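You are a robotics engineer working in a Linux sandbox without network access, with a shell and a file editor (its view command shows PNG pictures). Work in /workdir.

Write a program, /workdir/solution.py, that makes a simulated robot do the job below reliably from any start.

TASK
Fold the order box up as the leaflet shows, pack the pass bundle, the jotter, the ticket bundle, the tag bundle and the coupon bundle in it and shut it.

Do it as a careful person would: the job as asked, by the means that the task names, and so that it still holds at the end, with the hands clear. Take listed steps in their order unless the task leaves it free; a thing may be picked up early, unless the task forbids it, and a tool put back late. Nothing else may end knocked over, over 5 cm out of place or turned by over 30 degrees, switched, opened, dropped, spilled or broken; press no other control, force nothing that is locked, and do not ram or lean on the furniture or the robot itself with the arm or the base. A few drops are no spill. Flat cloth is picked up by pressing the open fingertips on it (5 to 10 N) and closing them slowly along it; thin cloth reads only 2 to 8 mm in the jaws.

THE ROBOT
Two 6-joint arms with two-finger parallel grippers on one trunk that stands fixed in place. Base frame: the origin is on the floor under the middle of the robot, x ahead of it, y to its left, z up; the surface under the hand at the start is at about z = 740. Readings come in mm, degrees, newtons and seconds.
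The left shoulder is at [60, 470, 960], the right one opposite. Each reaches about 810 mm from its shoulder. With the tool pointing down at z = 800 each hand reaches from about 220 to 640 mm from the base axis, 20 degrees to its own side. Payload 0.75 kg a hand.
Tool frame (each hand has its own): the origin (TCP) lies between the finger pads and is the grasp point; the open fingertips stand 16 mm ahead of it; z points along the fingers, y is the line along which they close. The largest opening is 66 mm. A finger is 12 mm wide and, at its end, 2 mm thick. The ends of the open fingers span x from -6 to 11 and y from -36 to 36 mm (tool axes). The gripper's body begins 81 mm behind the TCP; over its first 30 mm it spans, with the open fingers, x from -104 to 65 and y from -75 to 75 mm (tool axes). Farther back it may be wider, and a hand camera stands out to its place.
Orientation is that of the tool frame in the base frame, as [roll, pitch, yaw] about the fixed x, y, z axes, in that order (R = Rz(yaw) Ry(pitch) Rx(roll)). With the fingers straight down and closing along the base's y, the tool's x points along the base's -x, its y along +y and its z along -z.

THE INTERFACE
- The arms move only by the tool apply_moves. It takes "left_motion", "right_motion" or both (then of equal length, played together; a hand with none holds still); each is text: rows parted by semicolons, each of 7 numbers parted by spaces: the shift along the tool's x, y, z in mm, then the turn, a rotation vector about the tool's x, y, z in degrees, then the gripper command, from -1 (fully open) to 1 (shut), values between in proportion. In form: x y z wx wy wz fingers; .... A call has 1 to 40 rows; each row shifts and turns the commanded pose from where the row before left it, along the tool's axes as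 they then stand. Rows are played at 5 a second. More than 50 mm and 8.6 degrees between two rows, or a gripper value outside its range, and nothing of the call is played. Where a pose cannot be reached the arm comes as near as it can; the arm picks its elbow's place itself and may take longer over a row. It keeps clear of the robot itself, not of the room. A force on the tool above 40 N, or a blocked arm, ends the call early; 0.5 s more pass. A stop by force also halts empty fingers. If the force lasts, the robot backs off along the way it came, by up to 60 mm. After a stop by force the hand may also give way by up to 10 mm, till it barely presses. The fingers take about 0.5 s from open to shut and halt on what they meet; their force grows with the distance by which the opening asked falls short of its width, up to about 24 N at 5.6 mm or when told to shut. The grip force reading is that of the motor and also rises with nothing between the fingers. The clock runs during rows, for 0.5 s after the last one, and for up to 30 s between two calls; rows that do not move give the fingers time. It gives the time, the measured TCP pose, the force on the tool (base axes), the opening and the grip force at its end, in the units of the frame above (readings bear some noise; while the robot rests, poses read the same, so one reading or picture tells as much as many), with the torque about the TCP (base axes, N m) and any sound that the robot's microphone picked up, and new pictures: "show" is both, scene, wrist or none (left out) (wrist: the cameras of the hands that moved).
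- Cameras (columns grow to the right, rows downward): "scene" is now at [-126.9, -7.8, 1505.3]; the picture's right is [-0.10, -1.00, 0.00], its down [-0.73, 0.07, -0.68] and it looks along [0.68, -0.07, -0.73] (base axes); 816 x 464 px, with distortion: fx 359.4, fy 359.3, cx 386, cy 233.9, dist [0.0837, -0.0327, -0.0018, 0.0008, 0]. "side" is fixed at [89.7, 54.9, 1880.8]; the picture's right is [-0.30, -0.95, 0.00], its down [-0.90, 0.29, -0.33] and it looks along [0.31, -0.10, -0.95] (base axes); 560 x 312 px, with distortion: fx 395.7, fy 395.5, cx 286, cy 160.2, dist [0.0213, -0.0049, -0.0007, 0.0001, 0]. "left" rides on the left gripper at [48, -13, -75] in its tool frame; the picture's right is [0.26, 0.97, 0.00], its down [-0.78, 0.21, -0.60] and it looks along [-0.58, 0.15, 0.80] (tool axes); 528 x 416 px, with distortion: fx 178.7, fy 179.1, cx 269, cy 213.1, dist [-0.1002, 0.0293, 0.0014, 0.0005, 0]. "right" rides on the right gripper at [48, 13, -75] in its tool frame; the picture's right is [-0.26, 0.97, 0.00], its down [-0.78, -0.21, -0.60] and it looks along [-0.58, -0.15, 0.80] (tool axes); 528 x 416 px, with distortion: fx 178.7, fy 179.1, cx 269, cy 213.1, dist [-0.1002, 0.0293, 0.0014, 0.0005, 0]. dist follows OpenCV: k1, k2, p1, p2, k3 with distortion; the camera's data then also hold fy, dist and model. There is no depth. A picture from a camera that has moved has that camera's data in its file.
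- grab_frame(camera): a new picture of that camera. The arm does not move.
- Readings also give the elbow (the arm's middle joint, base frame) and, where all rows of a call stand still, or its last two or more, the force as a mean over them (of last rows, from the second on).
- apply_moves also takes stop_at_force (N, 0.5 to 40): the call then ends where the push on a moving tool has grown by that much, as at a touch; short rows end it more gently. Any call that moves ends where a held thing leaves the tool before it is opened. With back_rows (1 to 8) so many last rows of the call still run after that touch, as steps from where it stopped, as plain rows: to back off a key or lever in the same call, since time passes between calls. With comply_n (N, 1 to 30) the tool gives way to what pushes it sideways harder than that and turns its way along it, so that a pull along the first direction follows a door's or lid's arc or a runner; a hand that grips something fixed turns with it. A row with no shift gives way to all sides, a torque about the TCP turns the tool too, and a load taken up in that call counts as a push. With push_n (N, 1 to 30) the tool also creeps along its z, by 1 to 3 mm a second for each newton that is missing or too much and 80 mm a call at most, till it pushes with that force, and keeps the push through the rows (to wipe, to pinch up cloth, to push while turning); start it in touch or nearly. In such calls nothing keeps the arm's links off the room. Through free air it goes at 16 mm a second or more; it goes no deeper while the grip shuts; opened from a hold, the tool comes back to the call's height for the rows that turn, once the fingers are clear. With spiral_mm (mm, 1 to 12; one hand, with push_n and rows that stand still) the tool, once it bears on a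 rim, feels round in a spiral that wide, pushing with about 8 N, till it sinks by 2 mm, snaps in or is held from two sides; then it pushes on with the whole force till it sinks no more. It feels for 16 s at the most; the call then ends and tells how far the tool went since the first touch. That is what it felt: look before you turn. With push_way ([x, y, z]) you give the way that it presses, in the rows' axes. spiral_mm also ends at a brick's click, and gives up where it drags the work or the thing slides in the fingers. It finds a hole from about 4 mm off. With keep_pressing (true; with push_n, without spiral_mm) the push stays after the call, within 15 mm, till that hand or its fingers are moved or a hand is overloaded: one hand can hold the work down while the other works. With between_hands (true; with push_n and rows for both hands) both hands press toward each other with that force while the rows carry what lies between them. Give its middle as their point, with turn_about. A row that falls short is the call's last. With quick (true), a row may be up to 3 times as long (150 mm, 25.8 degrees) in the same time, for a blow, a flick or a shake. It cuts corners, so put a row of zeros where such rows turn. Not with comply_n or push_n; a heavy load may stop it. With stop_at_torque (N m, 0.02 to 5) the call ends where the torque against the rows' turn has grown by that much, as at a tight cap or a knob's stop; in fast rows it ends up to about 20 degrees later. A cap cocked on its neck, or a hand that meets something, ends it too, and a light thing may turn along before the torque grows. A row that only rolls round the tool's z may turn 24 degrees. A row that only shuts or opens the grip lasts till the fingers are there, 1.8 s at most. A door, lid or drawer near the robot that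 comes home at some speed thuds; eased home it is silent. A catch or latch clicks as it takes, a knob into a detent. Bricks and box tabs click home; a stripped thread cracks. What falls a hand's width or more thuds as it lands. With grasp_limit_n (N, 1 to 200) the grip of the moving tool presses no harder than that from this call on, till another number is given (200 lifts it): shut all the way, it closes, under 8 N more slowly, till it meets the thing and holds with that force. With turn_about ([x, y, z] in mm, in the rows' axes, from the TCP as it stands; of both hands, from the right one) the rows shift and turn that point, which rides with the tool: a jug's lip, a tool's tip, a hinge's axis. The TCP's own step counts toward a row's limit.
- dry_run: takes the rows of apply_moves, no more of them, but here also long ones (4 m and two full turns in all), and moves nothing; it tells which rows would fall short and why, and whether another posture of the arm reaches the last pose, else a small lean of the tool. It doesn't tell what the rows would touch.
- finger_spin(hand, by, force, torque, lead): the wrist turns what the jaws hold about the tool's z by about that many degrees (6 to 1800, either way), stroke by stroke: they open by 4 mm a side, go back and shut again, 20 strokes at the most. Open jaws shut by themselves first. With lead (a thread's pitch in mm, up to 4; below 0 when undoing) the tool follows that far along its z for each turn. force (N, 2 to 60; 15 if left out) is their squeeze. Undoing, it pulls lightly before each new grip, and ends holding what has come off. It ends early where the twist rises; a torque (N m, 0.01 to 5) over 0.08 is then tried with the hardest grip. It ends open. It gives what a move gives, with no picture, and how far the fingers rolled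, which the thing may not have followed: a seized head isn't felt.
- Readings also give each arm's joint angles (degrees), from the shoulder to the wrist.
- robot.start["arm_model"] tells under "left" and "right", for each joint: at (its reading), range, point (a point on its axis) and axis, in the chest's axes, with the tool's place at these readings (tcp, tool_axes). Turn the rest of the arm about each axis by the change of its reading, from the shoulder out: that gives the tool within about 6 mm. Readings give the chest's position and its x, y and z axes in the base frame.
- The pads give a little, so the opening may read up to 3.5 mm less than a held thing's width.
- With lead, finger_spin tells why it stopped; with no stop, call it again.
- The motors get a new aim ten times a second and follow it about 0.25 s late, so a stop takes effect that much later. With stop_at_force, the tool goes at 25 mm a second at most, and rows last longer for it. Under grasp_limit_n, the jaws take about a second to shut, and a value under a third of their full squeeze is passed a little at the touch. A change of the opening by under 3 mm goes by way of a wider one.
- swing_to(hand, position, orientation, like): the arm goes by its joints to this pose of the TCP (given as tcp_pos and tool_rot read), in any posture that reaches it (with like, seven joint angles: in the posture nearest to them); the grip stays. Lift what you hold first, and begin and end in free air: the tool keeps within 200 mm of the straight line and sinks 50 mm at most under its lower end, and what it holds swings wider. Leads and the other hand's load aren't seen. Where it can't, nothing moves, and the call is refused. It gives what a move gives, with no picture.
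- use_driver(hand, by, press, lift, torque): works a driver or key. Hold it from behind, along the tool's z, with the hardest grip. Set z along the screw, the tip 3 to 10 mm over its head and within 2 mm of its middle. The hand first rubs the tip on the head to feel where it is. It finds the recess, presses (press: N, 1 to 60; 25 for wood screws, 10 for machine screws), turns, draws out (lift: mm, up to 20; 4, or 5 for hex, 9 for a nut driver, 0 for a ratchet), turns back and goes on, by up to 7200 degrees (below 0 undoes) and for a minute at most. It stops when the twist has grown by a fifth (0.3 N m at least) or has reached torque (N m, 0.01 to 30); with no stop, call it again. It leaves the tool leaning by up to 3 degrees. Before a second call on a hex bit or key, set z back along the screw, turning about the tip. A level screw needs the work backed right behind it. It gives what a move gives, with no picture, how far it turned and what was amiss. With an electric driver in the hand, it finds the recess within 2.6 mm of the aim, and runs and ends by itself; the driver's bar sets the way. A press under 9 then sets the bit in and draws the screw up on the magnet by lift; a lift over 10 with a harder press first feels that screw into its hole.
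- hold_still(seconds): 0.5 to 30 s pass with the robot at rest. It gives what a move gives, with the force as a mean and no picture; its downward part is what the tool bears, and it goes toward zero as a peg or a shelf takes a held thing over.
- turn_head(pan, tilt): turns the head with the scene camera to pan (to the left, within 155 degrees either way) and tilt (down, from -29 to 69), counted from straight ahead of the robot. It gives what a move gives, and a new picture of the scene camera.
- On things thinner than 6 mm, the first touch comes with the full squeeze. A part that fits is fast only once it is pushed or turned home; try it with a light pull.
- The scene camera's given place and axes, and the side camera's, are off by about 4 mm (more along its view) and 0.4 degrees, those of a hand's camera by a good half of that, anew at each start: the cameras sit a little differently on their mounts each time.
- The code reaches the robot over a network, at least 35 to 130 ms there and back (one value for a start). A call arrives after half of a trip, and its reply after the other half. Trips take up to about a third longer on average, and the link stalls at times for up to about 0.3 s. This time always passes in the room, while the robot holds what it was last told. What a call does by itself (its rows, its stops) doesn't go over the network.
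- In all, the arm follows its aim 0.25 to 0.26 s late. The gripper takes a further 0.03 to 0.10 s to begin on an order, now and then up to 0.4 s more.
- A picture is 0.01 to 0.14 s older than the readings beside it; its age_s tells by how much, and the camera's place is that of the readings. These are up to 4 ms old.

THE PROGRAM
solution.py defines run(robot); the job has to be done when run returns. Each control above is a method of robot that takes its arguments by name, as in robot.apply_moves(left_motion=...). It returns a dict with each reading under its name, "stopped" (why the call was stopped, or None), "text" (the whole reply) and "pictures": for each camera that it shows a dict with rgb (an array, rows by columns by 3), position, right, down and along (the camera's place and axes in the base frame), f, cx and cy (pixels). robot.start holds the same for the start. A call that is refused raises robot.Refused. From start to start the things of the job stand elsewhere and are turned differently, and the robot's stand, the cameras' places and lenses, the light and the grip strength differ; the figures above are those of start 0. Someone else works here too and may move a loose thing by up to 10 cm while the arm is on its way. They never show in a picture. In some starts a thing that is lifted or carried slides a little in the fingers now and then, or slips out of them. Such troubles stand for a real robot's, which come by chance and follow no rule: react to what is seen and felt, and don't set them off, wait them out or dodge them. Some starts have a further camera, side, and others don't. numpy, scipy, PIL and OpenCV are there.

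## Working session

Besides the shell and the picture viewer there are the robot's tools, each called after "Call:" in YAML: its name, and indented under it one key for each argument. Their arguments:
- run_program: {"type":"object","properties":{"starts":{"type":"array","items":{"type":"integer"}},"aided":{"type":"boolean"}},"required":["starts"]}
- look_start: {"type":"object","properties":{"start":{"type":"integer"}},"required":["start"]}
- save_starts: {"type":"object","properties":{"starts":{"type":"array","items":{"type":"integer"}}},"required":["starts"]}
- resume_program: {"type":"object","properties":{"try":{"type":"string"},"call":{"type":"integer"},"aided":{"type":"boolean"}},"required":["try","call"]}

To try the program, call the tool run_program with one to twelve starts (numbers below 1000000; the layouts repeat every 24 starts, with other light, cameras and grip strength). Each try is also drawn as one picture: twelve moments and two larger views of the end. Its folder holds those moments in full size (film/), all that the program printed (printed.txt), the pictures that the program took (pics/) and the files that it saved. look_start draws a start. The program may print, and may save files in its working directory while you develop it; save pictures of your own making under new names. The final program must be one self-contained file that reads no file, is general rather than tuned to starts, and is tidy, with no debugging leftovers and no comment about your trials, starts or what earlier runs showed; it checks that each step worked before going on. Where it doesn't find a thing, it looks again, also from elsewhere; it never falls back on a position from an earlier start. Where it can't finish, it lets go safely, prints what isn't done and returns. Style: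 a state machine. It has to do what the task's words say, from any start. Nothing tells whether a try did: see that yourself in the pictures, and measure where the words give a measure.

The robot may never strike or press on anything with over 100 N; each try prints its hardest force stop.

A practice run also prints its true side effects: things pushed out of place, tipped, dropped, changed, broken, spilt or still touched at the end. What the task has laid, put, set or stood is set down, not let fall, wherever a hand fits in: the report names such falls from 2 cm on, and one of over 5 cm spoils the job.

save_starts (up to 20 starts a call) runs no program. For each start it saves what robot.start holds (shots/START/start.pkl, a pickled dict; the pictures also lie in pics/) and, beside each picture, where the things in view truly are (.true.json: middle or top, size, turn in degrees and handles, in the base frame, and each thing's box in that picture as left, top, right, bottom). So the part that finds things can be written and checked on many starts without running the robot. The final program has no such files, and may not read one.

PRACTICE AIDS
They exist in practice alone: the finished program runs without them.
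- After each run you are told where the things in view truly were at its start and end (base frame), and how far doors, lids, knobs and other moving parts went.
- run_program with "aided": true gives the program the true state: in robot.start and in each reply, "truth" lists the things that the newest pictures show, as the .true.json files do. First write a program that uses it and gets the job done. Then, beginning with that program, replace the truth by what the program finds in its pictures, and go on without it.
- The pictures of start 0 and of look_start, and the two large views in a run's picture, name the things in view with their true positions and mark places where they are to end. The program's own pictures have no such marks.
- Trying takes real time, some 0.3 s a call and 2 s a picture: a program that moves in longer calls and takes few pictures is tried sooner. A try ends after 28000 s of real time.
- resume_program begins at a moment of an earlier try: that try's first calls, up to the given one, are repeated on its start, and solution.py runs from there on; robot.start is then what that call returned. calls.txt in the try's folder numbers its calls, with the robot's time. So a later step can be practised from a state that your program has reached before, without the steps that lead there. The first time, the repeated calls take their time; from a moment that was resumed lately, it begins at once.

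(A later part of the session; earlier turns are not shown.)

Call:
run_program:
  starts: [24,28,29,30,32,33]
  aided: true

```text
start 24: the program ran to its end; ended at 307 s after 205 calls; force stops 0; side effects: none; picture: runs/058_start24/film.png
truly, at the start (base frame, mm): order box middle [429.0, -9.0, 741.0], turned -164.0 degrees; pass bundle middle [344.0, 384.0, 748.0], turned 69.0 degrees; order box inside top [430.0, -11.0, 743.0], turned -164.0 degrees; jotter middle [547.0, 389.0, 748.0], turned 61.0 degrees; ticket bundle middle [256.0, -279.0, 748.0], turned 95.0 degrees; tag bundle middle [353.0, -396.0, 748.0], turned -115.0 degrees; coupon bundle middle [571.0, -435.0, 748.0], turned -55.0 degrees; order box right back ear middle [344.0, -155.0, 741.0], turned to 0.0 degrees (shut 90.0, open 0.0); order box right lid wing middle [386.0, -264.0, 741.0], turned to 0.0 degrees (shut 90.0, open 0.0); order box back wall middle [462.0, -122.0, 741.0], turned to -0.0 degrees (shut 90.0, open 0.0); order box wall top middle [389.0, 131.0, 741.0], turned to -0.0 degrees (shut 90.0, open 0.0); order box lid middle [493.0, -230.0, 741.0], turned to 0.0 degrees (shut 90.0, open 0.0); order box front wall middle [397.0, 103.0, 741.0], turned to -0.0 degrees (shut 90.0, open 0.0); order box right front ear middle [279.0, 70.0, 741.0], turned to -0.0 degrees (shut 90.0, open 0.0); order box inner wall middle [381.0, 158.0, 741.0], turned to -0.0 degrees (shut 90.0, open 0.0); order box right side middle [312.0, -43.0, 741.0], turned to 0.0 degrees (shut 90.0, open 0.0)
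truly, at the end (base frame, mm): order box middle [389.0, 2.0, 742.0], turned -179.0 degrees; pass bundle middle [344.0, 384.0, 748.0], turned 69.0 degrees; order box inside top [389.0, 0.0, 743.0], turned -179.0 degrees; jotter middle [547.0, 389.0, 748.0], turned 61.0 degrees; ticket bundle middle [322.0, -493.0, 748.0], turned -5.0 degrees; tag bundle middle [438.0, -452.0, 748.0], turned -178.0 degrees; coupon bundle middle [571.0, -435.0, 748.0], turned -55.0 degrees; order box lid flap middle [394.0, -335.0, 742.0], turned to 0.5 degrees (shut 90.0, open 0.0); order box right lid wing middle [281.0, -232.0, 742.0], turned to 0.3 degrees (shut 90.0, open 0.0); order box lid middle [393.0, -227.0, 741.0], turned to 0.0 degrees (shut 90.0, open 0.0); order box inner wall middle [387.0, 176.0, 742.0], turned to -0.0 degrees (shut 90.0, open 0.0); order box left lid wing middle [505.0, -229.0, 742.0], turned to 0.6 degrees (shut 90.0, open 0.0); order box wall top middle [387.0, 148.0, 742.0], turned to 0.9 degrees (shut 90.0, open 0.0); order box right front ear middle [275.0, 112.0, 767.0], turned to -35.0 degrees (shut 90.0, open 0.0); order box right back ear middle [279.0, -111.0, 767.0], turned to -35.3 degrees (shut 90.0, open 0.0); order box front wall middle [388.0, 119.0, 741.0], turned to 0.0 degrees (shut 90.0, open 0.0)
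truly, parts that move: order box right back ear turns from 90 (shut) to 0 (open) degrees: 0 at the start, -67.3 to 0.1 on the way, -35.3 at the end; order box right lid wing turns from 90 (shut) to 0 (open) degrees: 0 at the start, 0 to 0.3 on the way, 0.3 at the end; order box back wall turns from 90 (shut) to 0 (open) degrees: -0 at the start, -0.1 to 0.2 on the way, -0.1 at the end; order box wall top turns from 90 (shut) to 0 (open) degrees: -0 at the start, -0 to 1.3 on the way, 0.9 at the end; order box lid turns from 90 (shut) to 0 (open) degrees: 0 at the start, -0.2 to 0.1 on the way, 0 at the end; order box front wall turns from 90 (shut) to 0 (open) degrees: -0 at the start, -0.1 to 0.7 on the way, 0 at the end; order box right front ear turns from 90 (shut) to 0 (open) degrees: -0 at the start, -64.6 to -0 on the way, -35 at the end; order box inner wall turns from 90 (shut) to 0 (open) degrees: -0 at the start, -0 to -0 on the way, -0 at the end
Not done: turn in ear 1; turn in ear 2; turn in ear 3; turn in ear 4; crease the front wall's top; lock the front wall; crease the near wing; crease the far wing; crease the lid's flap; raise the back wall; pack the pass bundle; pack the jotter; pack the ticket bundle; pack the tag bundle; pack the coupon bundle; shut the lid | last trouble: a pose is out of the left hand's reach

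start 28: the program ran to its end; ended at 913 s after 551 calls; force stops 0; side effects: none; picture: runs/058_start28/film.png
truly, at the start (base frame, mm): order box middle [473.0, -9.0, 741.0], turned 177.0 degrees; pass bundle middle [288.0, 448.0, 748.0], turned -90.0 degrees; order box inside top [473.0, -11.0, 743.0], turned 177.0 degrees; jotter middle [497.0, 366.0, 748.0], turned -81.0 degrees; ticket bundle middle [301.0, -449.0, 748.0], turned 152.0 degrees; tag bundle middle [449.0, -498.0, 748.0], turned 118.0 degrees; coupon bundle middle [287.0, -366.0, 748.0], turned 179.0 degrees; order box right lid wing middle [349.0, -235.0, 741.0], turned to 0.0 degrees (shut 90.0, open 0.0); order box lid middle [461.0, -238.0, 741.0], turned to 0.0 degrees (shut 90.0, open 0.0); order box right back ear middle [345.0, -119.0, 741.0], turned to 0.0 degrees (shut 90.0, open 0.0); order box right front ear middle [358.0, 115.0, 741.0], turned to -0.0 degrees (shut 90.0, open 0.0); order box lid flap middle [455.0, -345.0, 741.0], turned to 0.0 degrees (shut 90.0, open 0.0); order box right side middle [351.0, -2.0, 741.0], turned to 0.0 degrees (shut 90.0, open 0.0); order box back wall middle [467.0, -126.0, 741.0], turned to -0.0 degrees (shut 90.0, open 0.0); order box front wall middle [479.0, 108.0, 741.0], turned to -0.0 degrees (shut 90.0, open 0.0); order box wall top middle [481.0, 137.0, 741.0], turned to -0.0 degrees (shut 90.0, open 0.0)
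truly, at the end (base frame, mm): order box middle [406.0, 35.0, 741.0], turned 176.0 degrees; pass bundle middle [288.0, 448.0, 748.0], turned -90.0 degrees; order box inside top [406.0, 34.0, 743.0], turned 176.0 degrees; jotter middle [497.0, 366.0, 748.0], turned -81.0 degrees; ticket bundle middle [301.0, -449.0, 748.0], turned 152.0 degrees; tag bundle middle [449.0, -498.0, 748.0], turned 118.0 degrees; coupon bundle middle [528.0, -431.0, 748.0], turned -175.0 degrees; order box lid flap middle [386.0, -279.0, 821.0], turned to 53.8 degrees (shut 90.0, open 0.0); order box right lid wing middle [300.0, -180.0, 799.0], turned to 89.8 degrees (shut 90.0, open 0.0); order box lid middle [392.0, -188.0, 779.0], turned to -1.6 degrees (shut 90.0, open 0.0); order box left lid wing middle [482.0, -192.0, 799.0], turned to 94.7 degrees (shut 90.0, open 0.0); order box wall top middle [414.0, 159.0, 783.0], turned to 60.1 degrees (shut 90.0, open 0.0); order box inner wall middle [412.0, 134.0, 793.0], turned to 56.0 degrees (shut 90.0, open 0.0); order box right front ear middle [343.0, 130.0, 769.0], turned to 84.9 degrees (shut 90.0, open 0.0); order box front wall middle [413.0, 143.0, 761.0], turned to 49.0 degrees (shut 90.0, open 0.0); order box left front ear middle [480.0, 122.0, 768.0], turned to 84.7 degrees (shut 90.0, open 0.0)
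truly, parts that move: order box right lid wing turns from 90 (shut) to 0 (open) degrees: 0 at the start, 0 to 160.1 on the way, 89.8 at the end; order box lid turns from 90 (shut) to 0 (open) degrees: 0 at the start, -1.6 to 11.9 on the way, -1.6 at the end; order box right back ear turns from 90 (shut) to 0 (open) degrees: 0 at the start, -62 to 137.8 on the way, 80.2 at the end; order box right front ear turns from 90 (shut) to 0 (open) degrees: -0 at the start, -62.1 to 137.7 on the way, 84.9 at the end; order box lid flap turns from 90 (shut) to 0 (open) degrees: 0 at the start, 0 to 103 on the way, 53.8 at the end; order box right side turns from 90 (shut) to 0 (open) degrees: 0 at the start, 0 to 155.8 on the way, 86.6 at the end; order box back wall turns from 90 (shut) to 0 (open) degrees: -0 at the start, -0.3 to 16.7 on the way, 16.7 at the end; order box front wall turns from 90 (shut) to 0 (open) degrees: -0 at the start, -0.2 to 90.7 on the way, 49 at the end
Not done: raise the back wall; pack the pass bundle; pack the jotter; pack the ticket bundle; pack the tag bundle; pack the coupon bundle; shut the lid | last trouble: the box is not to be seen as it should be

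start 29: the program ran to its end; ended at 205 s after 154 calls; force stops 0; side effects: none; picture: runs/058_start29/film.png
truly, at the start (base frame, mm): order box middle [351.0, 1.0, 741.0], turned -146.0 degrees; pass bundle middle [375.0, 290.0, 748.0], turned -29.0 degrees; order box inside top [352.0, -1.0, 743.0], turned -146.0 degrees; jotter middle [501.0, 418.0, 748.0], turned -65.0 degrees; ticket bundle middle [554.0, -429.0, 748.0], turned -176.0 degrees; tag bundle middle [611.0, -322.0, 748.0], turned 127.0 degrees; coupon bundle middle [311.0, -352.0, 748.0], turned 102.0 degrees; order box right back ear middle [315.0, -164.0, 741.0], turned to 0.0 degrees (shut 90.0, open 0.0); order box right lid wing middle [387.0, -255.0, 741.0], turned to 0.0 degrees (shut 90.0, open 0.0); order box back wall middle [416.0, -97.0, 741.0], turned to -0.0 degrees (shut 90.0, open 0.0); order box lid middle [478.0, -190.0, 741.0], turned to 0.0 degrees (shut 90.0, open 0.0); order box right side middle [250.0, -67.0, 741.0], turned to 0.0 degrees (shut 90.0, open 0.0); order box front wall middle [286.0, 98.0, 741.0], turned to -0.0 degrees (shut 90.0, open 0.0); order box wall top middle [270.0, 122.0, 741.0], turned to -0.0 degrees (shut 90.0, open 0.0); order box left front ear middle [388.0, 166.0, 741.0], turned to -0.0 degrees (shut 90.0, open 0.0); order box inner wall middle [255.0, 146.0, 741.0], turned to -0.0 degrees (shut 90.0, open 0.0)
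truly, at the end (base frame, mm): order box middle [351.0, 1.0, 741.0], turned -146.0 degrees; pass bundle middle [375.0, 290.0, 748.0], turned -29.0 degrees; order box inside top [352.0, -1.0, 743.0], turned -146.0 degrees; jotter middle [501.0, 418.0, 748.0], turned -65.0 degrees; ticket bundle middle [554.0, -429.0, 748.0], turned -176.0 degrees; tag bundle middle [611.0, -322.0, 748.0], turned 127.0 degrees; coupon bundle middle [311.0, -352.0, 748.0], turned 102.0 degrees; order box right lid wing middle [387.0, -255.0, 741.0], turned to 0.0 degrees (shut 90.0, open 0.0); order box lid flap middle [538.0, -280.0, 741.0], turned to 0.0 degrees (shut 90.0, open 0.0); order box right back ear middle [315.0, -164.0, 741.0], turned to 0.0 degrees (shut 90.0, open 0.0); order box left front ear middle [388.0, 166.0, 741.0], turned to -0.0 degrees (shut 90.0, open 0.0); order box lid middle [478.0, -190.0, 741.0], turned to 0.0 degrees (shut 90.0, open 0.0); order box inner wall middle [255.0, 146.0, 741.0], turned to -0.0 degrees (shut 90.0, open 0.0); order box wall top middle [270.0, 122.0, 741.0], turned to -0.0 degrees (shut 90.0, open 0.0); order box front wall middle [286.0, 98.0, 741.0], turned to -0.0 degrees (shut 90.0, open 0.0); order box back wall middle [416.0, -97.0, 741.0], turned to -0.0 degrees (shut 90.0, open 0.0)
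truly, parts that move: order box right back ear turns from 90 (shut) to 0 (open) degrees: 0 at the start, 0 to 0 on the way, 0 at the end; order box right lid wing turns from 90 (shut) to 0 (open) degrees: 0 at the start, 0 to 0 on the way, 0 at the end; order box back wall turns from 90 (shut) to 0 (open) degrees: -0 at the start, -0 to -0 on the way, -0 at the end; order box lid turns from 90 (shut) to 0 (open) degrees: 0 at the start, 0 to 0 on the way, 0 at the end; order box right side turns from 90 (shut) to 0 (open) degrees: 0 at the start, 0 to 0 on the way, 0 at the end; order box front wall turns from 90 (shut) to 0 (open) degrees: -0 at the start, -0 to -0 on the way, -0 at the end; order box wall top turns from 90 (shut) to 0 (open) degrees: -0 at the start, -0 to -0 on the way, -0 at the end; order box left front ear turns from 90 (shut) to 0 (open) degrees: -0 at the start, -0 to -0 on the way, -0 at the end
Not done: raise the near side wall; raise the far side wall; turn in ear 1; turn in ear 2; turn in ear 3; turn in ear 4; crease the front wall's top; lock the front wall; crease the near wing; crease the far wing; crease the lid's flap; raise the back wall; pack the pass bundle; pack the jotter; pack the ticket bundle; pack the tag bundle; pack the coupon bundle; shut the lid | last trouble: the left hand does not see the blank where it should be

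start 30: the program ran to its end; ended at 674 s after 438 calls; force stops 0; side effects: none; picture: runs/058_start30/film.png
truly, at the start (base frame, mm): order box middle [417.0, 192.0, 741.0], turned 154.0 degrees; pass bundle middle [350.0, 456.0, 748.0], turned 51.0 degrees; order box inside top [417.0, 190.0, 743.0], turned 154.0 degrees; jotter middle [517.0, 429.0, 748.0], turned 168.0 degrees; ticket bundle middle [469.0, -415.0, 748.0], turned -30.0 degrees; tag bundle middle [267.0, -333.0, 748.0], turned -48.0 degrees; coupon bundle middle [407.0, -212.0, 748.0], turned 78.0 degrees; order box front wall middle [470.0, 297.0, 741.0], turned to -0.0 degrees (shut 90.0, open 0.0); order box wall top middle [483.0, 323.0, 741.0], turned to -0.0 degrees (shut 90.0, open 0.0); order box inner wall middle [495.0, 348.0, 741.0], turned to -0.0 degrees (shut 90.0, open 0.0); order box left lid wing middle [414.0, -66.0, 741.0], turned to 0.0 degrees (shut 90.0, open 0.0); order box left front ear middle [579.0, 243.0, 741.0], turned to -0.0 degrees (shut 90.0, open 0.0); order box right front ear middle [360.0, 351.0, 741.0], turned to -0.0 degrees (shut 90.0, open 0.0); order box lid flap middle [267.0, -110.0, 741.0], turned to 0.0 degrees (shut 90.0, open 0.0); order box left side middle [527.0, 137.0, 741.0], turned to 0.0 degrees (shut 90.0, open 0.0); order box right side middle [308.0, 246.0, 741.0], turned to 0.0 degrees (shut 90.0, open 0.0)
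truly, at the end (base frame, mm): order box middle [415.0, 33.0, 743.0], turned 180.0 degrees; pass bundle middle [350.0, 456.0, 748.0], turned 51.0 degrees; order box inside top [415.0, 32.0, 744.0], turned 180.0 degrees; jotter middle [510.0, 460.0, 748.0], turned 179.0 degrees; ticket bundle middle [467.0, -432.0, 748.0], turned 5.0 degrees; tag bundle middle [328.0, -431.0, 748.0], turned 8.0 degrees; coupon bundle middle [566.0, -353.0, 748.0], turned 13.0 degrees; order box lid flap middle [413.0, -303.0, 742.0], turned to 0.4 degrees (shut 90.0, open 0.0); order box right lid wing middle [303.0, -199.0, 748.0], turned to 18.4 degrees (shut 90.0, open 0.0); order box wall top middle [415.0, 155.0, 787.0], turned to 66.3 degrees (shut 90.0, open 0.0); order box lid middle [413.0, -196.0, 741.0], turned to 0.0 degrees (shut 90.0, open 0.0); order box right front ear middle [297.0, 146.0, 765.0], turned to -33.3 degrees (shut 90.0, open 0.0); order box inner wall middle [415.0, 128.0, 794.0], turned to 50.8 degrees (shut 90.0, open 0.0); order box front wall middle [415.0, 141.0, 764.0], turned to 51.3 degrees (shut 90.0, open 0.0); order box left lid wing middle [525.0, -200.0, 742.0], turned to 0.9 degrees (shut 90.0, open 0.0); order box left front ear middle [482.0, 122.0, 769.0], turned to 87.4 degrees (shut 90.0, open 0.0)
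truly, parts that move: order box front wall turns from 90 (shut) to 0 (open) degrees: -0 at the start, -0.2 to 89 on the way, 51.3 at the end; order box wall top turns from 90 (shut) to 0 (open) degrees: -0 at the start, -0 to 125.1 on the way, 66.3 at the end; order box inner wall turns from 90 (shut) to 0 (open) degrees: -0 at the start, -3 to 95.7 on the way, 50.8 at the end; order box left lid wing turns from 90 (shut) to 0 (open) degrees: 0 at the start, 0 to 0.9 on the way, 0.9 at the end; order box left front ear turns from 90 (shut) to 0 (open) degrees: -0 at the start, -71.9 to 143.8 on the way, 87.4 at the end; order box right front ear turns from 90 (shut) to 0 (open) degrees: -0 at the start, -58.4 to 0.1 on the way, -33.3 at the end; order box lid flap turns from 90 (shut) to 0 (open) degrees: 0 at the start, 0 to 0.5 on the way, 0.4 at the end; order box left side turns from 90 (shut) to 0 (open) degrees: 0 at the start, 0 to 159 on the way, 90.2 at the end
Not done: crease the near wing; crease the far wing; crease the lid's flap; raise the back wall; pack the pass bundle; pack the jotter; pack the ticket bundle; pack the tag bundle; pack the coupon bundle; shut the lid | last trouble: the box is not to be seen as it should be

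start 32: the program ran to its end; ended at 957 s after 592 calls; force stops 1, the hardest at 40 N; side effects: none; picture: runs/058_start32/film.png
truly, at the start (base frame, mm): order box middle [322.0, -22.0, 741.0], turned -177.0 degrees; pass bundle middle [350.0, 387.0, 748.0], turned -53.0 degrees; order box inside top [322.0, -24.0, 743.0], turned -177.0 degrees; jotter middle [378.0, 275.0, 748.0], turned -89.0 degrees; ticket bundle middle [681.0, -368.0, 748.0], turned -26.0 degrees; tag bundle middle [304.0, -474.0, 748.0], turned 176.0 degrees; coupon bundle middle [548.0, -436.0, 748.0], turned 103.0 degrees; order box left lid wing middle [446.0, -249.0, 741.0], turned to 0.0 degrees (shut 90.0, open 0.0); order box lid flap middle [340.0, -358.0, 741.0], turned to 0.0 degrees (shut 90.0, open 0.0); order box lid middle [334.0, -251.0, 741.0], turned to 0.0 degrees (shut 90.0, open 0.0); order box front wall middle [316.0, 95.0, 741.0], turned to -0.0 degrees (shut 90.0, open 0.0); order box wall top middle [314.0, 124.0, 741.0], turned to -0.0 degrees (shut 90.0, open 0.0); order box left back ear middle [450.0, -132.0, 741.0], turned to 0.0 degrees (shut 90.0, open 0.0); order box right front ear middle [194.0, 89.0, 741.0], turned to -0.0 degrees (shut 90.0, open 0.0); order box inner wall middle [313.0, 152.0, 741.0], turned to -0.0 degrees (shut 90.0, open 0.0); order box back wall middle [328.0, -139.0, 741.0], turned to -0.0 degrees (shut 90.0, open 0.0)
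truly, at the end (base frame, mm): order box middle [411.0, 32.0, 741.0], turned 177.0 degrees; pass bundle middle [350.0, 387.0, 748.0], turned -53.0 degrees; order box inside top [411.0, 30.0, 743.0], turned 177.0 degrees; jotter middle [464.0, 319.0, 748.0], turned -21.0 degrees; ticket bundle middle [681.0, -368.0, 748.0], turned -26.0 degrees; tag bundle middle [304.0, -474.0, 748.0], turned 176.0 degrees; coupon bundle middle [548.0, -436.0, 748.0], turned 103.0 degrees; order box lid flap middle [392.0, -281.0, 826.0], turned to 54.3 degrees (shut 90.0, open 0.0); order box right lid wing middle [306.0, -183.0, 802.0], turned to 90.0 degrees (shut 90.0, open 0.0); order box lid middle [398.0, -191.0, 781.0], turned to -1.5 degrees (shut 90.0, open 0.0); order box left lid wing middle [488.0, -194.0, 802.0], turned to 93.4 degrees (shut 90.0, open 0.0); order box wall top middle [418.0, 156.0, 783.0], turned to 64.5 degrees (shut 90.0, open 0.0); order box inner wall middle [417.0, 131.0, 793.0], turned to 50.7 degrees (shut 90.0, open 0.0); order box right front ear middle [348.0, 127.0, 769.0], turned to 83.8 degrees (shut 90.0, open 0.0); order box front wall middle [417.0, 140.0, 761.0], turned to 48.1 degrees (shut 90.0, open 0.0); order box left front ear middle [485.0, 119.0, 769.0], turned to 83.9 degrees (shut 90.0, open 0.0)
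truly, parts that move: order box left lid wing turns from 90 (shut) to 0 (open) degrees: 0 at the start, 0 to 165 on the way, 93.4 at the end; order box lid flap turns from 90 (shut) to 0 (open) degrees: 0 at the start, 0 to 103.4 on the way, 54.3 at the end; order box lid turns from 90 (shut) to 0 (open) degrees: 0 at the start, -1.5 to 10.5 on the way, -1.5 at the end; order box front wall turns from 90 (shut) to 0 (open) degrees: -0 at the start, -0.2 to 91.2 on the way, 48.1 at the end; order box wall top turns from 90 (shut) to 0 (open) degrees: -0 at the start, -0 to 126.1 on the way, 64.5 at the end; order box left back ear turns from 90 (shut) to 0 (open) degrees: 0 at the start, -27.9 to 145.6 on the way, 84.9 at the end; order box right front ear turns from 90 (shut) to 0 (open) degrees: -0 at the start, -54.8 to 135.5 on the way, 83.8 at the end; order box inner wall turns from 90 (shut) to 0 (open) degrees: -0 at the start, -2.6 to 95.2 on the way, 50.7 at the end
Not done: raise the back wall; pack the pass bundle; pack the jotter; pack the ticket bundle; pack the tag bundle; pack the coupon bundle; shut the lid | last trouble: the box is not to be seen as it should be

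start 33: the program ran to its end; ended at 1029 s after 588 calls; force stops 0; side effects: none; picture: runs/058_start33/film.png
truly, at the start (base frame, mm): order box middle [379.0, 79.0, 741.0], turned -161.0 degrees; pass bundle middle [345.0, 397.0, 748.0], turned 38.0 degrees; order box inside top [380.0, 78.0, 743.0], turned -161.0 degrees; jotter middle [472.0, 413.0, 748.0], turned 24.0 degrees; ticket bundle middle [321.0, -290.0, 748.0], turned 169.0 degrees; tag bundle middle [460.0, -398.0, 748.0], turned 91.0 degrees; coupon bundle middle [645.0, -343.0, 748.0], turned 11.0 degrees; order box right side middle [264.0, 39.0, 741.0], turned to 0.0 degrees (shut 90.0, open 0.0); order box right front ear middle [226.0, 150.0, 741.0], turned to -0.0 degrees (shut 90.0, open 0.0); order box right lid wing middle [350.0, -177.0, 741.0], turned to 0.0 degrees (shut 90.0, open 0.0); order box front wall middle [341.0, 190.0, 741.0], turned to -0.0 degrees (shut 90.0, open 0.0); order box wall top middle [331.0, 217.0, 741.0], turned to -0.0 degrees (shut 90.0, open 0.0); order box right back ear middle [303.0, -71.0, 741.0], turned to 0.0 degrees (shut 90.0, open 0.0); order box inner wall middle [322.0, 244.0, 741.0], turned to -0.0 degrees (shut 90.0, open 0.0); order box back wall middle [418.0, -32.0, 741.0], turned to -0.0 degrees (shut 90.0, open 0.0); order box lid middle [455.0, -137.0, 741.0], turned to 0.0 degrees (shut 90.0, open 0.0)
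truly, at the end (base frame, mm): order box middle [412.0, 9.0, 741.0], turned -174.0 degrees; pass bundle middle [449.0, 38.0, 751.0], turned -84.0 degrees; order box inside top [412.0, 8.0, 743.0], turned -174.0 degrees; jotter middle [449.0, 35.0, 767.0], turned -85.0 degrees; ticket bundle middle [366.0, 20.0, 751.0], turned 96.0 degrees; tag bundle middle [362.0, 39.0, 767.0], turned -81.0 degrees; coupon bundle middle [413.0, -44.0, 751.0], turned 6.0 degrees; order box wall top middle [403.0, 98.0, 793.0], turned to 85.5 degrees (shut 90.0, open 0.0); order box front wall middle [403.0, 101.0, 767.0], turned to 89.5 degrees (shut 90.0, open 0.0); order box right front ear middle [336.0, 91.0, 767.0], turned to 89.6 degrees (shut 90.0, open 0.0); order box right back ear middle [353.0, -85.0, 767.0], turned to 90.8 degrees (shut 90.0, open 0.0); order box inner wall middle [404.0, 94.0, 768.0], turned to 93.7 degrees (shut 90.0, open 0.0); order box lid flap middle [404.0, 90.0, 766.0], turned to 86.6 degrees (shut 90.0, open 0.0); order box left front ear middle [470.0, 104.0, 767.0], turned to 89.6 degrees (shut 90.0, open 0.0); order box back wall middle [421.0, -82.0, 767.0], turned to 88.5 degrees (shut 90.0, open 0.0)
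truly, parts that move: order box right side turns from 90 (shut) to 0 (open) degrees: 0 at the start, 0 to 158.4 on the way, 89 at the end; order box right front ear turns from 90 (shut) to 0 (open) degrees: -0 at the start, -62.9 to 136.1 on the way, 89.6 at the end; order box right lid wing turns from 90 (shut) to 0 (open) degrees: 0 at the start, 0 to 172 on the way, 90.2 at the end; order box front wall turns from 90 (shut) to 0 (open) degrees: -0 at the start, -0.2 to 90.6 on the way, 89.5 at the end; order box wall top turns from 90 (shut) to 0 (open) degrees: -0 at the start, -0 to 109.4 on the way, 85.5 at the end; order box right back ear turns from 90 (shut) to 0 (open) degrees: 0 at the start, -65.7 to 136.8 on the way, 90.8 at the end; order box inner wall turns from 90 (shut) to 0 (open) degrees: -0 at the start, -0 to 109.4 on the way, 93.7 at the end; order box back wall turns from 90 (shut) to 0 (open) degrees: -0 at the start, -0.4 to 90.5 on the way, 88.5 at the end
```

```bash
cd /workdir && cat > dev/r.sh <<'EOF'
#!/bin/bash
# r.sh RUN START [regex] [from] [n]
grep -E "${3:-.}" /workdir/runs/$1_start$2/out.txt | sed -E 's/Enf([6-9][0-9]) Eff[6-9][0-9] Enb[6-9][0-9] Efb[6-9][0-9]/E/g; s/Sn(8[6-9]|9[01]) Sf(8[6-9]|9[01])/SS/g; s/ +/ /g; s/\[ /[/g; s/ \]/]/g; s/ gap [0-9.]+ [0-9.]+ *$//' | tail -n +${4:-1} | head -${5:-60} | cut -c1-190
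EOF
chmod +x dev/r.sh; for s in 24 28 29 30 32 33; do echo "## $s"; grep -E 'MARK|TROUBLE' runs/058_start$s/out.txt | sed -E 's/== MARK (.*) call ([0-9]+).*/\1@\2/; s/(raise|crease|the|turn in|pack|bundle|wall) ?//g' | tr '\n' ';' | cut -c1-700; echo; done; dev/r.sh 058 29 . 1 12; dev/r.sh 058 24 'fit|choose|TROUBLE|MARK|ear' 11 32
```

```text
## 24
cal@36;near side @112;far side @158;  TROUBLE 168 work a pose is out of left hand's reach;  TROUBLE 176 work a pose is out of left hand's reach;  TROUBLE 184 work a pose is out of left hand's reach;  TROUBLE 192 work a pose is out of left hand's reach;

## 28
cal@36;near side @87;far side @123;ear 1@146;ear 2@159;ear 3@172;ear 4@185;front 's top@221;lock front @307;near wing@342;far wing@378;lid's flap@450;  TROUBLE 466 inspect box is not to be seen as it should be;  TROUBLE 476 inspect box is not to be seen as it should be;  TROUBLE 486 inspect box is not to be seen as it should be;  TROUBLE 496 inspect box is not to be seen as it should be;  TROUBLE 506 inspect box is not to be seen as it should be;  TROUBLE 516 inspect box is not to be seen as it should be;  TROUBLE 526 inspect box is not to be seen as it should be;  TROUBLE 536 inspect box is not to be seen as it should be;  TROUBLE 546 inspect box is not to be seen as it should be;

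## 29
  TROUBLE 13 survey left hand does not see blank where it should be;  TROUBLE 30 survey left hand does not see blank where it should be;  TROUBLE 47 survey left hand does not see blank where it should be;  TROUBLE 64 survey left hand does not see blank where it should be;  TROUBLE 81 survey left hand does not see blank where it should be;  TROUBLE 98 survey left hand does not see blank where it should be;  TROUBLE 115 survey left hand does not see blank where it should be;  TROUBLE 132 survey left hand does not see blank where it should be;  TROUBLE 149 survey left hand does not see blank where it should be;

## 30
cal@36;near side @129;far side @164;  TROUBLE 178 work a pose is out of left hand's reach;ear 1@186;ear 2@199;ear 3@212;ear 4@225;front 's top@261;lock front @308;  TROUBLE 353 inspect box is not to be seen as it should be;  TROUBLE 363 inspect box is not to be seen as it should be;  TROUBLE 373 inspect box is not to be seen as it should be;  TROUBLE 383 inspect box is not to be seen as it should be;  TROUBLE 393 inspect box is not to be seen as it should be;  TROUBLE 403 inspect box is not to be seen as it should be;  TROUBLE 413 inspect box is not to be seen as it should be;  TROUBLE 423 inspect box is not to be seen as it should be;  TROUBLE 433 inspect box is not to be seen as it should 

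## 32
cal@36;  TROUBLE 67 work stopped in row 7 (right hand): force on tool passed its limit at 40 N (readings are from after stop); commanded pose is now measured one;near side @104;far side @129;ear 1@152;ear 2@165;ear 3@178;ear 4@191;front 's top@227;lock front @313;near wing@348;far wing@430;lid's flap@455;  TROUBLE 475 inspect box is not to be seen as it should be;  TROUBLE 489 inspect box is not to be seen as it should be;  TROUBLE 503 inspect box is not to be seen as it should be;  TROUBLE 517 inspect box is not to be seen as it should be;  TROUBLE 531 inspect box is not to be seen as it should be;  TROUBLE 545 inspect box is not to be seen as it should be;  TROUBLE 559 inspect box is not t

## 33
cal@36;near side @111;far side @136;ear 1@159;ear 2@172;ear 3@185;ear 4@198;front 's top@223;lock front @309;near wing@369;far wing@394;lid's flap@419;back @447;pass @475;jotter@490;ticket @505;tag @535;coupon @554;shut lid@587;

 fit [99.5] (353 3 33.5) || (351 1 34) 
 fit [86.3] (354 -1 33.3) || (351 1 34) 
 fit [78.9] (354 -1 33.3) || (351 1 34) 
 fit [65.8] (354 -1 33.3) || (351 1 34) 
 TROUBLE 13 survey the left hand does not see the blank where it should be
 fit [99.5] (354 -1 33.3) || (351 1 34) 
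 fit [87.] (354 -1 33.3) || (351 1 34) 
 fit [76.9] (354 -1 33.3) || (351 1 34) 
 fit [64.5] (354 -1 33.3) || (351 1 34) 
 TROUBLE 30 survey the left hand does not see the blank where it should be
 fit [99.5] (353 -1 33.3) || (351 1 34) 
 fit [87.4] (353 -2 33.3) || (351 1 34) 
 fit [92.2] (437 -6 16.0) || (429 -9 16) 
== MARK cal call 36 t 54.4 (437 -6 16.0) || (429 -9 16) 
 choose [20. 20. 134.3]
 fit [97.5] (420 32 3.1) || (412 28 3) 
 choose {'right': 17}
 fit [97.5] (422 33 3.0) Sn9 || (414 29 3) Sn15
 choose {'right': 17}
 fit [96.4] (426 34 2.8) Sn18 || (417 30 3) Sn24
 choose [18. 20. 62.7]
 fit [97. 76.7 96.1] (425 35 3.4) Sn93 Enf-35 Enb-34 || (418 31 3) Sn92 Enf-35 Enb-35
== MARK raise the near side wall call 112 t 191.4 (425 35 3.4) Sn93 Enf-35 Enb-34 || (418 31 3) Sn92 Enf-35 Enb-35
 choose {'left': 9}
 fit [97.] (426 36 3.5) Sn93 Sf3 Enf-35 Enb-34 || (419 32 4) Sn92 Sf3 Enf-35 Enb-35
 choose [20. 20. 178.1]
 fit [96.] (417 33 2.1) Sn93 Sf3 Enf-35 Enb-34 || (409 29 2) Sn92 Sf3 Enf-35 Enb-35
 choose {'left': 11}
 fit [96.4] (413 33 3.2) Sn93 Sf14 Enf-35 Enb-34 || (405 29 3) Sn91 Sf39 Enf-35 Enb-35
 choose [17.5 18. 39.4]
 fit [96.7 87.5 87.8] (412 33 3.7) Sn93 Sf90 Enf-35 Eff-21 Enb-34 Efb-20 || (404 29 4) Sn91 Sf151 Enf-35 Eff-45 Enb-35 Efb-45
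== MARK raise the far side wall call 158 t 260.9 (412 33 3.7) Sn93 Sf90 Enf-35 Eff-21 Enb-34 Efb-20 || (404 29 4) Sn91 Sf151 Enf-35 Eff-45 Enb-35 Efb-45
 choose [20. 20. 150.4]
 fit [93.6] (397 6 0.8) Sn93 Sf90 Enf-35 Eff-21 Enb-34 Efb-20 || (389 2 1) Sn91 Sf151 Enf-35 Eff-20 Enb-35 Efb-45
 choose [-2.8 18. 33.2]
 TROUBLE 168 work a pose is out of the left hand's reach
 fit [93.6] (397 6 0.8) Sn93 Sf90 Enf-35 Eff-21 Enb-34 Efb-20 || (389 2 1) Sn91 Sf151 Enf-35 Eff-20 Enb-35 Efb-45
 choose [-2.8 18. 33.2]
 TROUBLE 176 work a pose is out of the left hand's reach
 fit [93.8] (397 6 0.7) Sn93 Sf90 Enf-35 Eff-21 Enb-34 Efb-20 || (389 2 1) Sn91 Sf151 Enf-35 Eff-20 Enb-35 Efb-45
 choose [-2.9 18. 33.2]
 TROUBLE 184 work a pose is out of the left hand's reach
 fit [94.2] (397 6 0.7) Sn93 Sf90 Enf-35 Eff-21 Enb-34 Efb-20 || (389 2 1) Sn91 Sf151 Enf-35 Eff-20 Enb-35 Efb-45
 choose [-3. 18. 33.2]
```

```bash
cd /workdir && cat dev/m.py dev/off.py | head -70; for s in 28 32; do echo "## $s"; dev/r.sh 058 $s . 1 400 | awk '/MARK crease the front/{p=1} p' | grep -vE 'confirm|short|pinch|tipped [0-9.]+ [0-9.]+$' | head -34 | cut -c1-150; done
```

```text
#!/usr/bin/env python3
"""m.py RUN name1 name2 ... : montage; scene pics are cropped"""
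import sys,glob,os
from PIL import Image, ImageDraw
run=sys.argv[1]
d=sorted(glob.glob(f'/workdir/runs/{int(run):03d}_*'))[0] if run.isdigit() else run
crop=(230,130,610,400); ims=[]; cols=3; S=(528,416)
for n in sorted(sys.argv[2:],key=lambda a:"=" not in a):
    if n.startswith('crop='): crop=tuple(map(int,n[5:].split(','))); continue
    if n.startswith('cols='): cols=int(n[5:]); continue
    if n.startswith('size='): S=tuple(map(int,n[5:].split(','))); continue
    k=n.rstrip('slrd'); 
    for ch in n[len(k):]:
        cam={'s':'scene','l':'left','r':'right','d':'side'}[ch]
        f=(glob.glob(f'{d}/**/c{int(k):03d}_{cam}.png',recursive=True)+['none'])[0]
        if not os.path.exists(f): print('no',f); continue
        im=Image.open(f).convert('RGB')
        if cam=='scene': im=im.crop(crop)
        elif cam in('left','right'): im=im.rotate(180)
        im=im.resize(S,Image.LANCZOS).point(lambda v:int(255*(v/255)**0.8))
        ImageDraw.Draw(im).text((3,3),f'{k} {cam}',fill=(255,0,0)); ims.append(im)
W=Image.new('RGB',(S[0]*min(cols,len(ims)),S[1]*((len(ims)+cols-1)//cols)))
for i,im in enumerate(ims): W.paste(im,(i%cols*S[0],i//cols*S[1]))
W.save('/workdir/pics/m.png')
"offline helper: exec this, then g=load(run,mark)"
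import sys,glob,pickle,os; sys.path.insert(0,'/workdir/dev')
exec(''.join(open(f).read() for f in sorted(glob.glob('/workdir/src/[a-y]_*.py'))))
np.set_printoptions(precision=1,suppress=True,linewidth=200)
say=print
def probe(*a,**k): pass
def mark(*a,**k): pass
class Dummy: start={}; n=0
def rdir(run): 
    run=str(run); return sorted(glob.glob('/workdir/runs/%03d_*%s'%(int(run.split(':')[0]),(run.split(':')+[''])[1])))[0]
def unpickle(f):
    out=[]
    with open(f,'rb') as f:
        while True:
            try: out.append(pickle.load(f))
            except EOFError: return out
def load(run,name):
    st=[m for m in unpickle(rdir(run)+'/marks.pkl') if m['name']==name or m['n']==name][-1]
    g=Rig(Dummy()); g.estimate.x=st['x']; g.estimate.cov=st['cov']; g.reply=st['reply']; g.packed=st['packed']; return g
def parts(g,hand,poses):
    body=spheres_of(poses,fingers=False); x,y,z,r=body.T
    deck=np.hypot(np.maximum(x-PLATE_X,0),np.maximum(z-PLATE_Z,0))-r
    leaf=np.maximum((LEAFLET_X+0.55*(z-TABLE)-x)*0.87,abs(y)-LEAFLET_Y)-r
    m=[reach_margin(hand,p.position,p.axes) for p in poses]; k=int(np.argmin(m))
    return 'deck %.0f leaf %.0f table %.0f card %.0f reach %.1f @%d %s'%(deck.min(),leaf.min(),(z-TABLE-r).min(),gap_between(body,card_spheres(g.estimate.frames())),m[k],k,joint_angles(hand,poses[k].position,poses[k].axes).round())
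## 28
== MARK crease the front wall's top call 221 t 398.3 (397 5 0.1) T76 Sn84 Sf90 E || (396 4 0) T73 E
 choose [13.3 17.3 28.9]
 PROBE lifted 227 || (396 4 0) F49 T55 I-2 Sn83 E
 fit [96.6 96.2] (397 5 -0.0) F23 T52 I10 Sn84 Sf90 E || (396 5 0) F24 T60 Sn83 E
 choose [-8.5 14.1 25.]
 choose [9.1 20. 37.9]
 PROBE risen 240 || (396 5 0) F91 T68 Sf86 Enf101 Eff96 Enb80 Efb84
241 t436 l tip [30. 76.6 21.8] err [0. 0.1 -0.4] 2.1 F [9.5 -7.7 -0.2] gap 34.7 1.2 stopped in row 12 (left hand): the held thing left the tool; the c
 PROBE rolled 244 || (396 5 0) F90 T99 I47 Sf91 E
 PROBE squeezed 246 || (394 6 1 tilt1) F89 T96 I64 Sf91 E
 PROBE touched 254 || (395 8 0 tilt1) F89 T92 I70 SS E
 seat 15 0
 PROBE seat 256 || (395 8 1) F89 T91 I71 SS Eff90 Enb80 Efb84
 seat 22 0
 PROBE seat 258 || (395 8 1) F89 T90 I72 SS Eff90 Enb80 Efb84
 seat 29 0
 PROBE seat 260 || (395 8 0) F89 T88 I75 SS Eff90 Enb80 Efb84
 fit [93.3 93.5 93.2 90.5 90.3] (392 29 -8.1) F49 T64 I51 Sn84 Sf90 E || (389 29 -8) F50 T73 I40 SS E
 choose [10.1 20. 42.1]
 fit [89.5] (397 7 -2.2) F49 T64 I51 Sn84 Sf90 E || (394 6 -2) F49 T74 I41 SS E
 choose [3. 15.8 21.2]
 choose [5.8 20. 37.9]
 PROBE risen 284 || (395 5 -2) F90 T70 I40 Sn89 E
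 PROBE rolled 287 || (395 4 -2) F88 T94 I57 Sf90 E
 PROBE squeezed 289 || (395 4 -3) F89 T82 I84 Sf90 E
 PROBE touched 295 || (399 4 -2 tilt1) F90 T70 I108 SS E
 seat 15 0
 PROBE seat 297 || (398 4 -2) F90 T70 I108 SS Eff90 Enb80 Efb84
 seat 22 0
 PROBE seat 299 || (398 4 -2) F90 T70 I108 SS Eff90 Enb80 Efb84
 seat 29 0
 PROBE seat 301 || (398 4 -2) F90 T70 I108 SS Eff90 Enb80 Efb84
 fit [95.4 86.1 85.2 86. 61.2] (387 10 -1.7) F90 T71 I95 SS E || (385 9 -1) F90 T70 I108 SS Eff90 Enb80 Efb84
== MARK lock the front wall call 307 t 513.1 (387 10 -1.7) F90 T71 I95 SS E || (385 9 -1) F90 T70 I108 SS Eff90 Enb80 Efb84
## 32
== MARK crease the front wall's top call 227 t 413.0 (400 1 -0.7) T76 Sn85 Sf88 E || (393 1 -1) T73 E
 choose [13.3 17.3 29.1]
 PROBE lifted 233 || (392 0 -1) F48 T58 I-3 Sn83 E
 fit [97.2 96.6] (398 -1 -0.9) F23 T53 I11 Sn85 Sf88 E || (392 -1 -1) F23 T61 Sn83 E
 choose [-8. 14.1 25.2]
 choose [3. 20. 37.9]
 PROBE risen 246 || (392 -2 -1) F91 T67 Sn83 Sf84 Eff100 Enb80 Efb84
247 t451 l tip [29.8 73.8 18.4] err [-0.1 -3. -3.9] 1.1 F [11. -9.5 0.1] gap 35.3 0.9 stopped in row 12 (left hand): the held thing left the tool; the
 PROBE rolled 250 || (391 -2 -1) F90 T98 I51 Sf91 E
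 PROBE squeezed 252 || (390 0 0 tilt1) F89 T97 I62 Sf91 E
 PROBE touched 260 || (394 6 -1 tilt2) F89 T94 I66 SS E
 seat 15 0
 PROBE seat 262 || (394 4 0) F89 T94 I67 SS E
 seat 22 0
 PROBE seat 264 || (394 4 0) F89 T93 I68 SS E
 seat 29 0
 PROBE seat 266 || (394 4 0) F89 T93 I68 SS E
 fit [72.9 90.7 90.3 87.3 86.9] (388 30 -6.7) F50 T66 I49 Sn85 Sf88 E || (380 31 -7) F51 T74 I38 SS E
 choose [9.5 20. 41.7]
 fit [92.1] (395 7 -1.6) F50 T66 I49 Sn85 Sf88 E || (387 6 -1) F49 T74 I38 SS E
 choose [4.6 13.5 25.7]
 choose [6.3 20. 37.9]
 PROBE risen 290 || (387 5 -2) F90 T69 I37 Sn89 E
 PROBE rolled 293 || (387 5 -2) F88 T81 I70 Sf88 E
 PROBE squeezed 295 || (387 5 -2) F89 T80 I88 Sf88 E
 PROBE touched 301 || (390 7 -1 tilt1) F89 T75 I95 SS E
 seat 15 0
 PROBE seat 303 || (390 7 -1) F89 T75 I95 SS E
 seat 22 0
 PROBE seat 305 || (390 7 -1) F89 T75 I95 SS E
 seat 29 0
 PROBE seat 307 || (390 7 -1) F89 T75 I95 SS E
 fit [97.7 90.5 90. 89.5 71.5] (397 7 -1.0) F89 T71 I95 SS E || (390 7 -1) F89 T76 I95 SS E
== MARK lock the front wall call 313 t 527.9 (397 7 -1.0) F89 T71 I95 SS E || (390 7 -1) F89 T76 I95 SS E
```

```bash
cd /workdir && python3 dev/m.py runs/058_start28 239r 243r 246r 253r 287r 289r cols=3 && dev/r.sh 058 33 'PROBE (ris|roll|squee|touch|seat)|seat|left the' 1 30 | cut -c1-120; cat dev/l.py | head -30
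```

```text
no none
 PROBE risen 242 || (397 2 0) F91 T61 I13 Sn83 E
243 t437 l tip [28.4 76.3 19.3] err [-1.6 -0.7 -2.8] 0.3 F [-3.3 2.2 -0.5] gap 32.0 2.1 stopped in row 12 (left hand): t
 PROBE rolled 246 || (397 2 0) F90 T98 I48 Sf90 E
 PROBE squeezed 248 || (396 3 1) F89 T96 I64 Sf90 E
 PROBE touched 256 || (396 4 1 tilt1) F89 T87 I77 SS E
 seat 15 0
 PROBE seat 258 || (396 3 1) F89 T76 I93 SS E
 seat 22 0
 PROBE seat 260 || (397 3 1) F90 T75 I95 SS E
 seat 29 0
 PROBE seat 262 || (397 3 1) F90 T74 I96 SS E
 PROBE risen 276 || (381 11 1) F90 T63 I52 Sf90 E
 PROBE rolled 279 || (381 11 1) F88 T83 I70 Sf90 E
 PROBE squeezed 281 || (381 11 1) F90 T71 I109 Sf90 E
283 t484 r tip [11.4 -46. 5.] err [1.4 -1. -14.7] 0.3 F [-1.7 -1.8 2.3] gap 55.5 0.1 stopped in row 2 (left hand): the h
284 t485 r tip [11.6 -45.7 4.9] err [1.5 -0.7 -14.8] 0.2 F [-1.3 -2.9 4.5] gap 55.5 0.0 stopped in row 3 (left hand): th
285 t486 r tip [8.8 -46.6 16.] err [-1.1 -1.6 -3.7] 0.6 F [-1.8 -2.2 0.3] gap 55.8 0.1 stopped in row 1 (left hand): the
 PROBE touched 292 || (381 11 1) F90 T84 I96 SS E
293 t495 l tip [25.2 88. 4.3] err [-4.6 -0.3 -5.9] 0.8 F [-4.1 3.8 0.3] gap 9.2 4.2 stopped in row 5 (left hand): the he
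293 t495 r tip [-65.7 82.3 53.5] err [4.4 -3.7 -3.1] 0.5 F [0.4 1.4 2.3] gap 0.0 25.7 stopped in row 5 (left hand): the 
 seat 15 2
 PROBE seat 295 || (381 11 1) F90 T94 I87 SS E
 seat 22 2
 PROBE seat 297 || (381 11 1) F90 T94 I87 SS E
 seat 29 2
 PROBE seat 299 || (381 11 1) F90 T94 I86 SS E
#!/usr/bin/env python3
"l.py RUN from to : logged calls in the box frame"
import sys,glob,pickle
exec(''.join(open(f).read() for f in sorted(glob.glob('/workdir/src/[a-e]_*.py'))))
np.set_printoptions(precision=1,suppress=True,linewidth=200)
d0=sorted(glob.glob('/workdir/runs/%03d_*%s'%(int(sys.argv[1].split(':')[0]),(sys.argv[1].split(':')+[''])[1])))[0]
f=open(d0+'/log.pkl','rb'); E=Estimate(); last={}
while True:
    try: d=pickle.load(f)
    except EOFError: break
    show=int(sys.argv[2])<=d['n']<=int(sys.argv[3]); E.x=d['x']; B=rz(E.x[2]); o=vec(*E.x[:2],TABLE)
    if d['cams'] and show:
        t=d.get('truth'); th={x['name']:x for x in (t['things'] if isinstance(t,dict) else t)} if t else {}; b=th.get('order box')
        print(d['n'],list(d['cams']),b and (b['centre'],wrap(b['yaw']+180),b['tilt']),{n[10:].replace('right','near').replace('left','far'):x['now'] for n,x in th.items() if 'now' in x and abs(x['now'])>0.3 and abs(x['now']-89.5)>1})
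    for h in HANDS:
        go=d['goal'][h]
        if go and show and not d['cams'] and (h not in last or abs(last[h]['position']-go['position']).max()+abs(last[h]['gap']-go['gap'])+abs(last[h]['force']-go['force']).max()>0):
            p,R,_=E.arm(h,joint_angles(h,*read_pose(d,h)))
            print(d['n'],'t%.0f'%d['t'],h[0],'tip',(p+R@tip_offset(0,0)-o)@B,'err',(p-go['position'])@B,'z',R[:,2]@B,'F',np.array(d[h+'_wrist_force'])@B,'gap',d[h+'_finger_gap'],'/%.0f'%go['gap'],d[h+'_grip_force'],(d['stopped'] or '')[:60],' '.join(l for l in d['text'].split('\n') if 'heard' in l))
        last[h]=go
```

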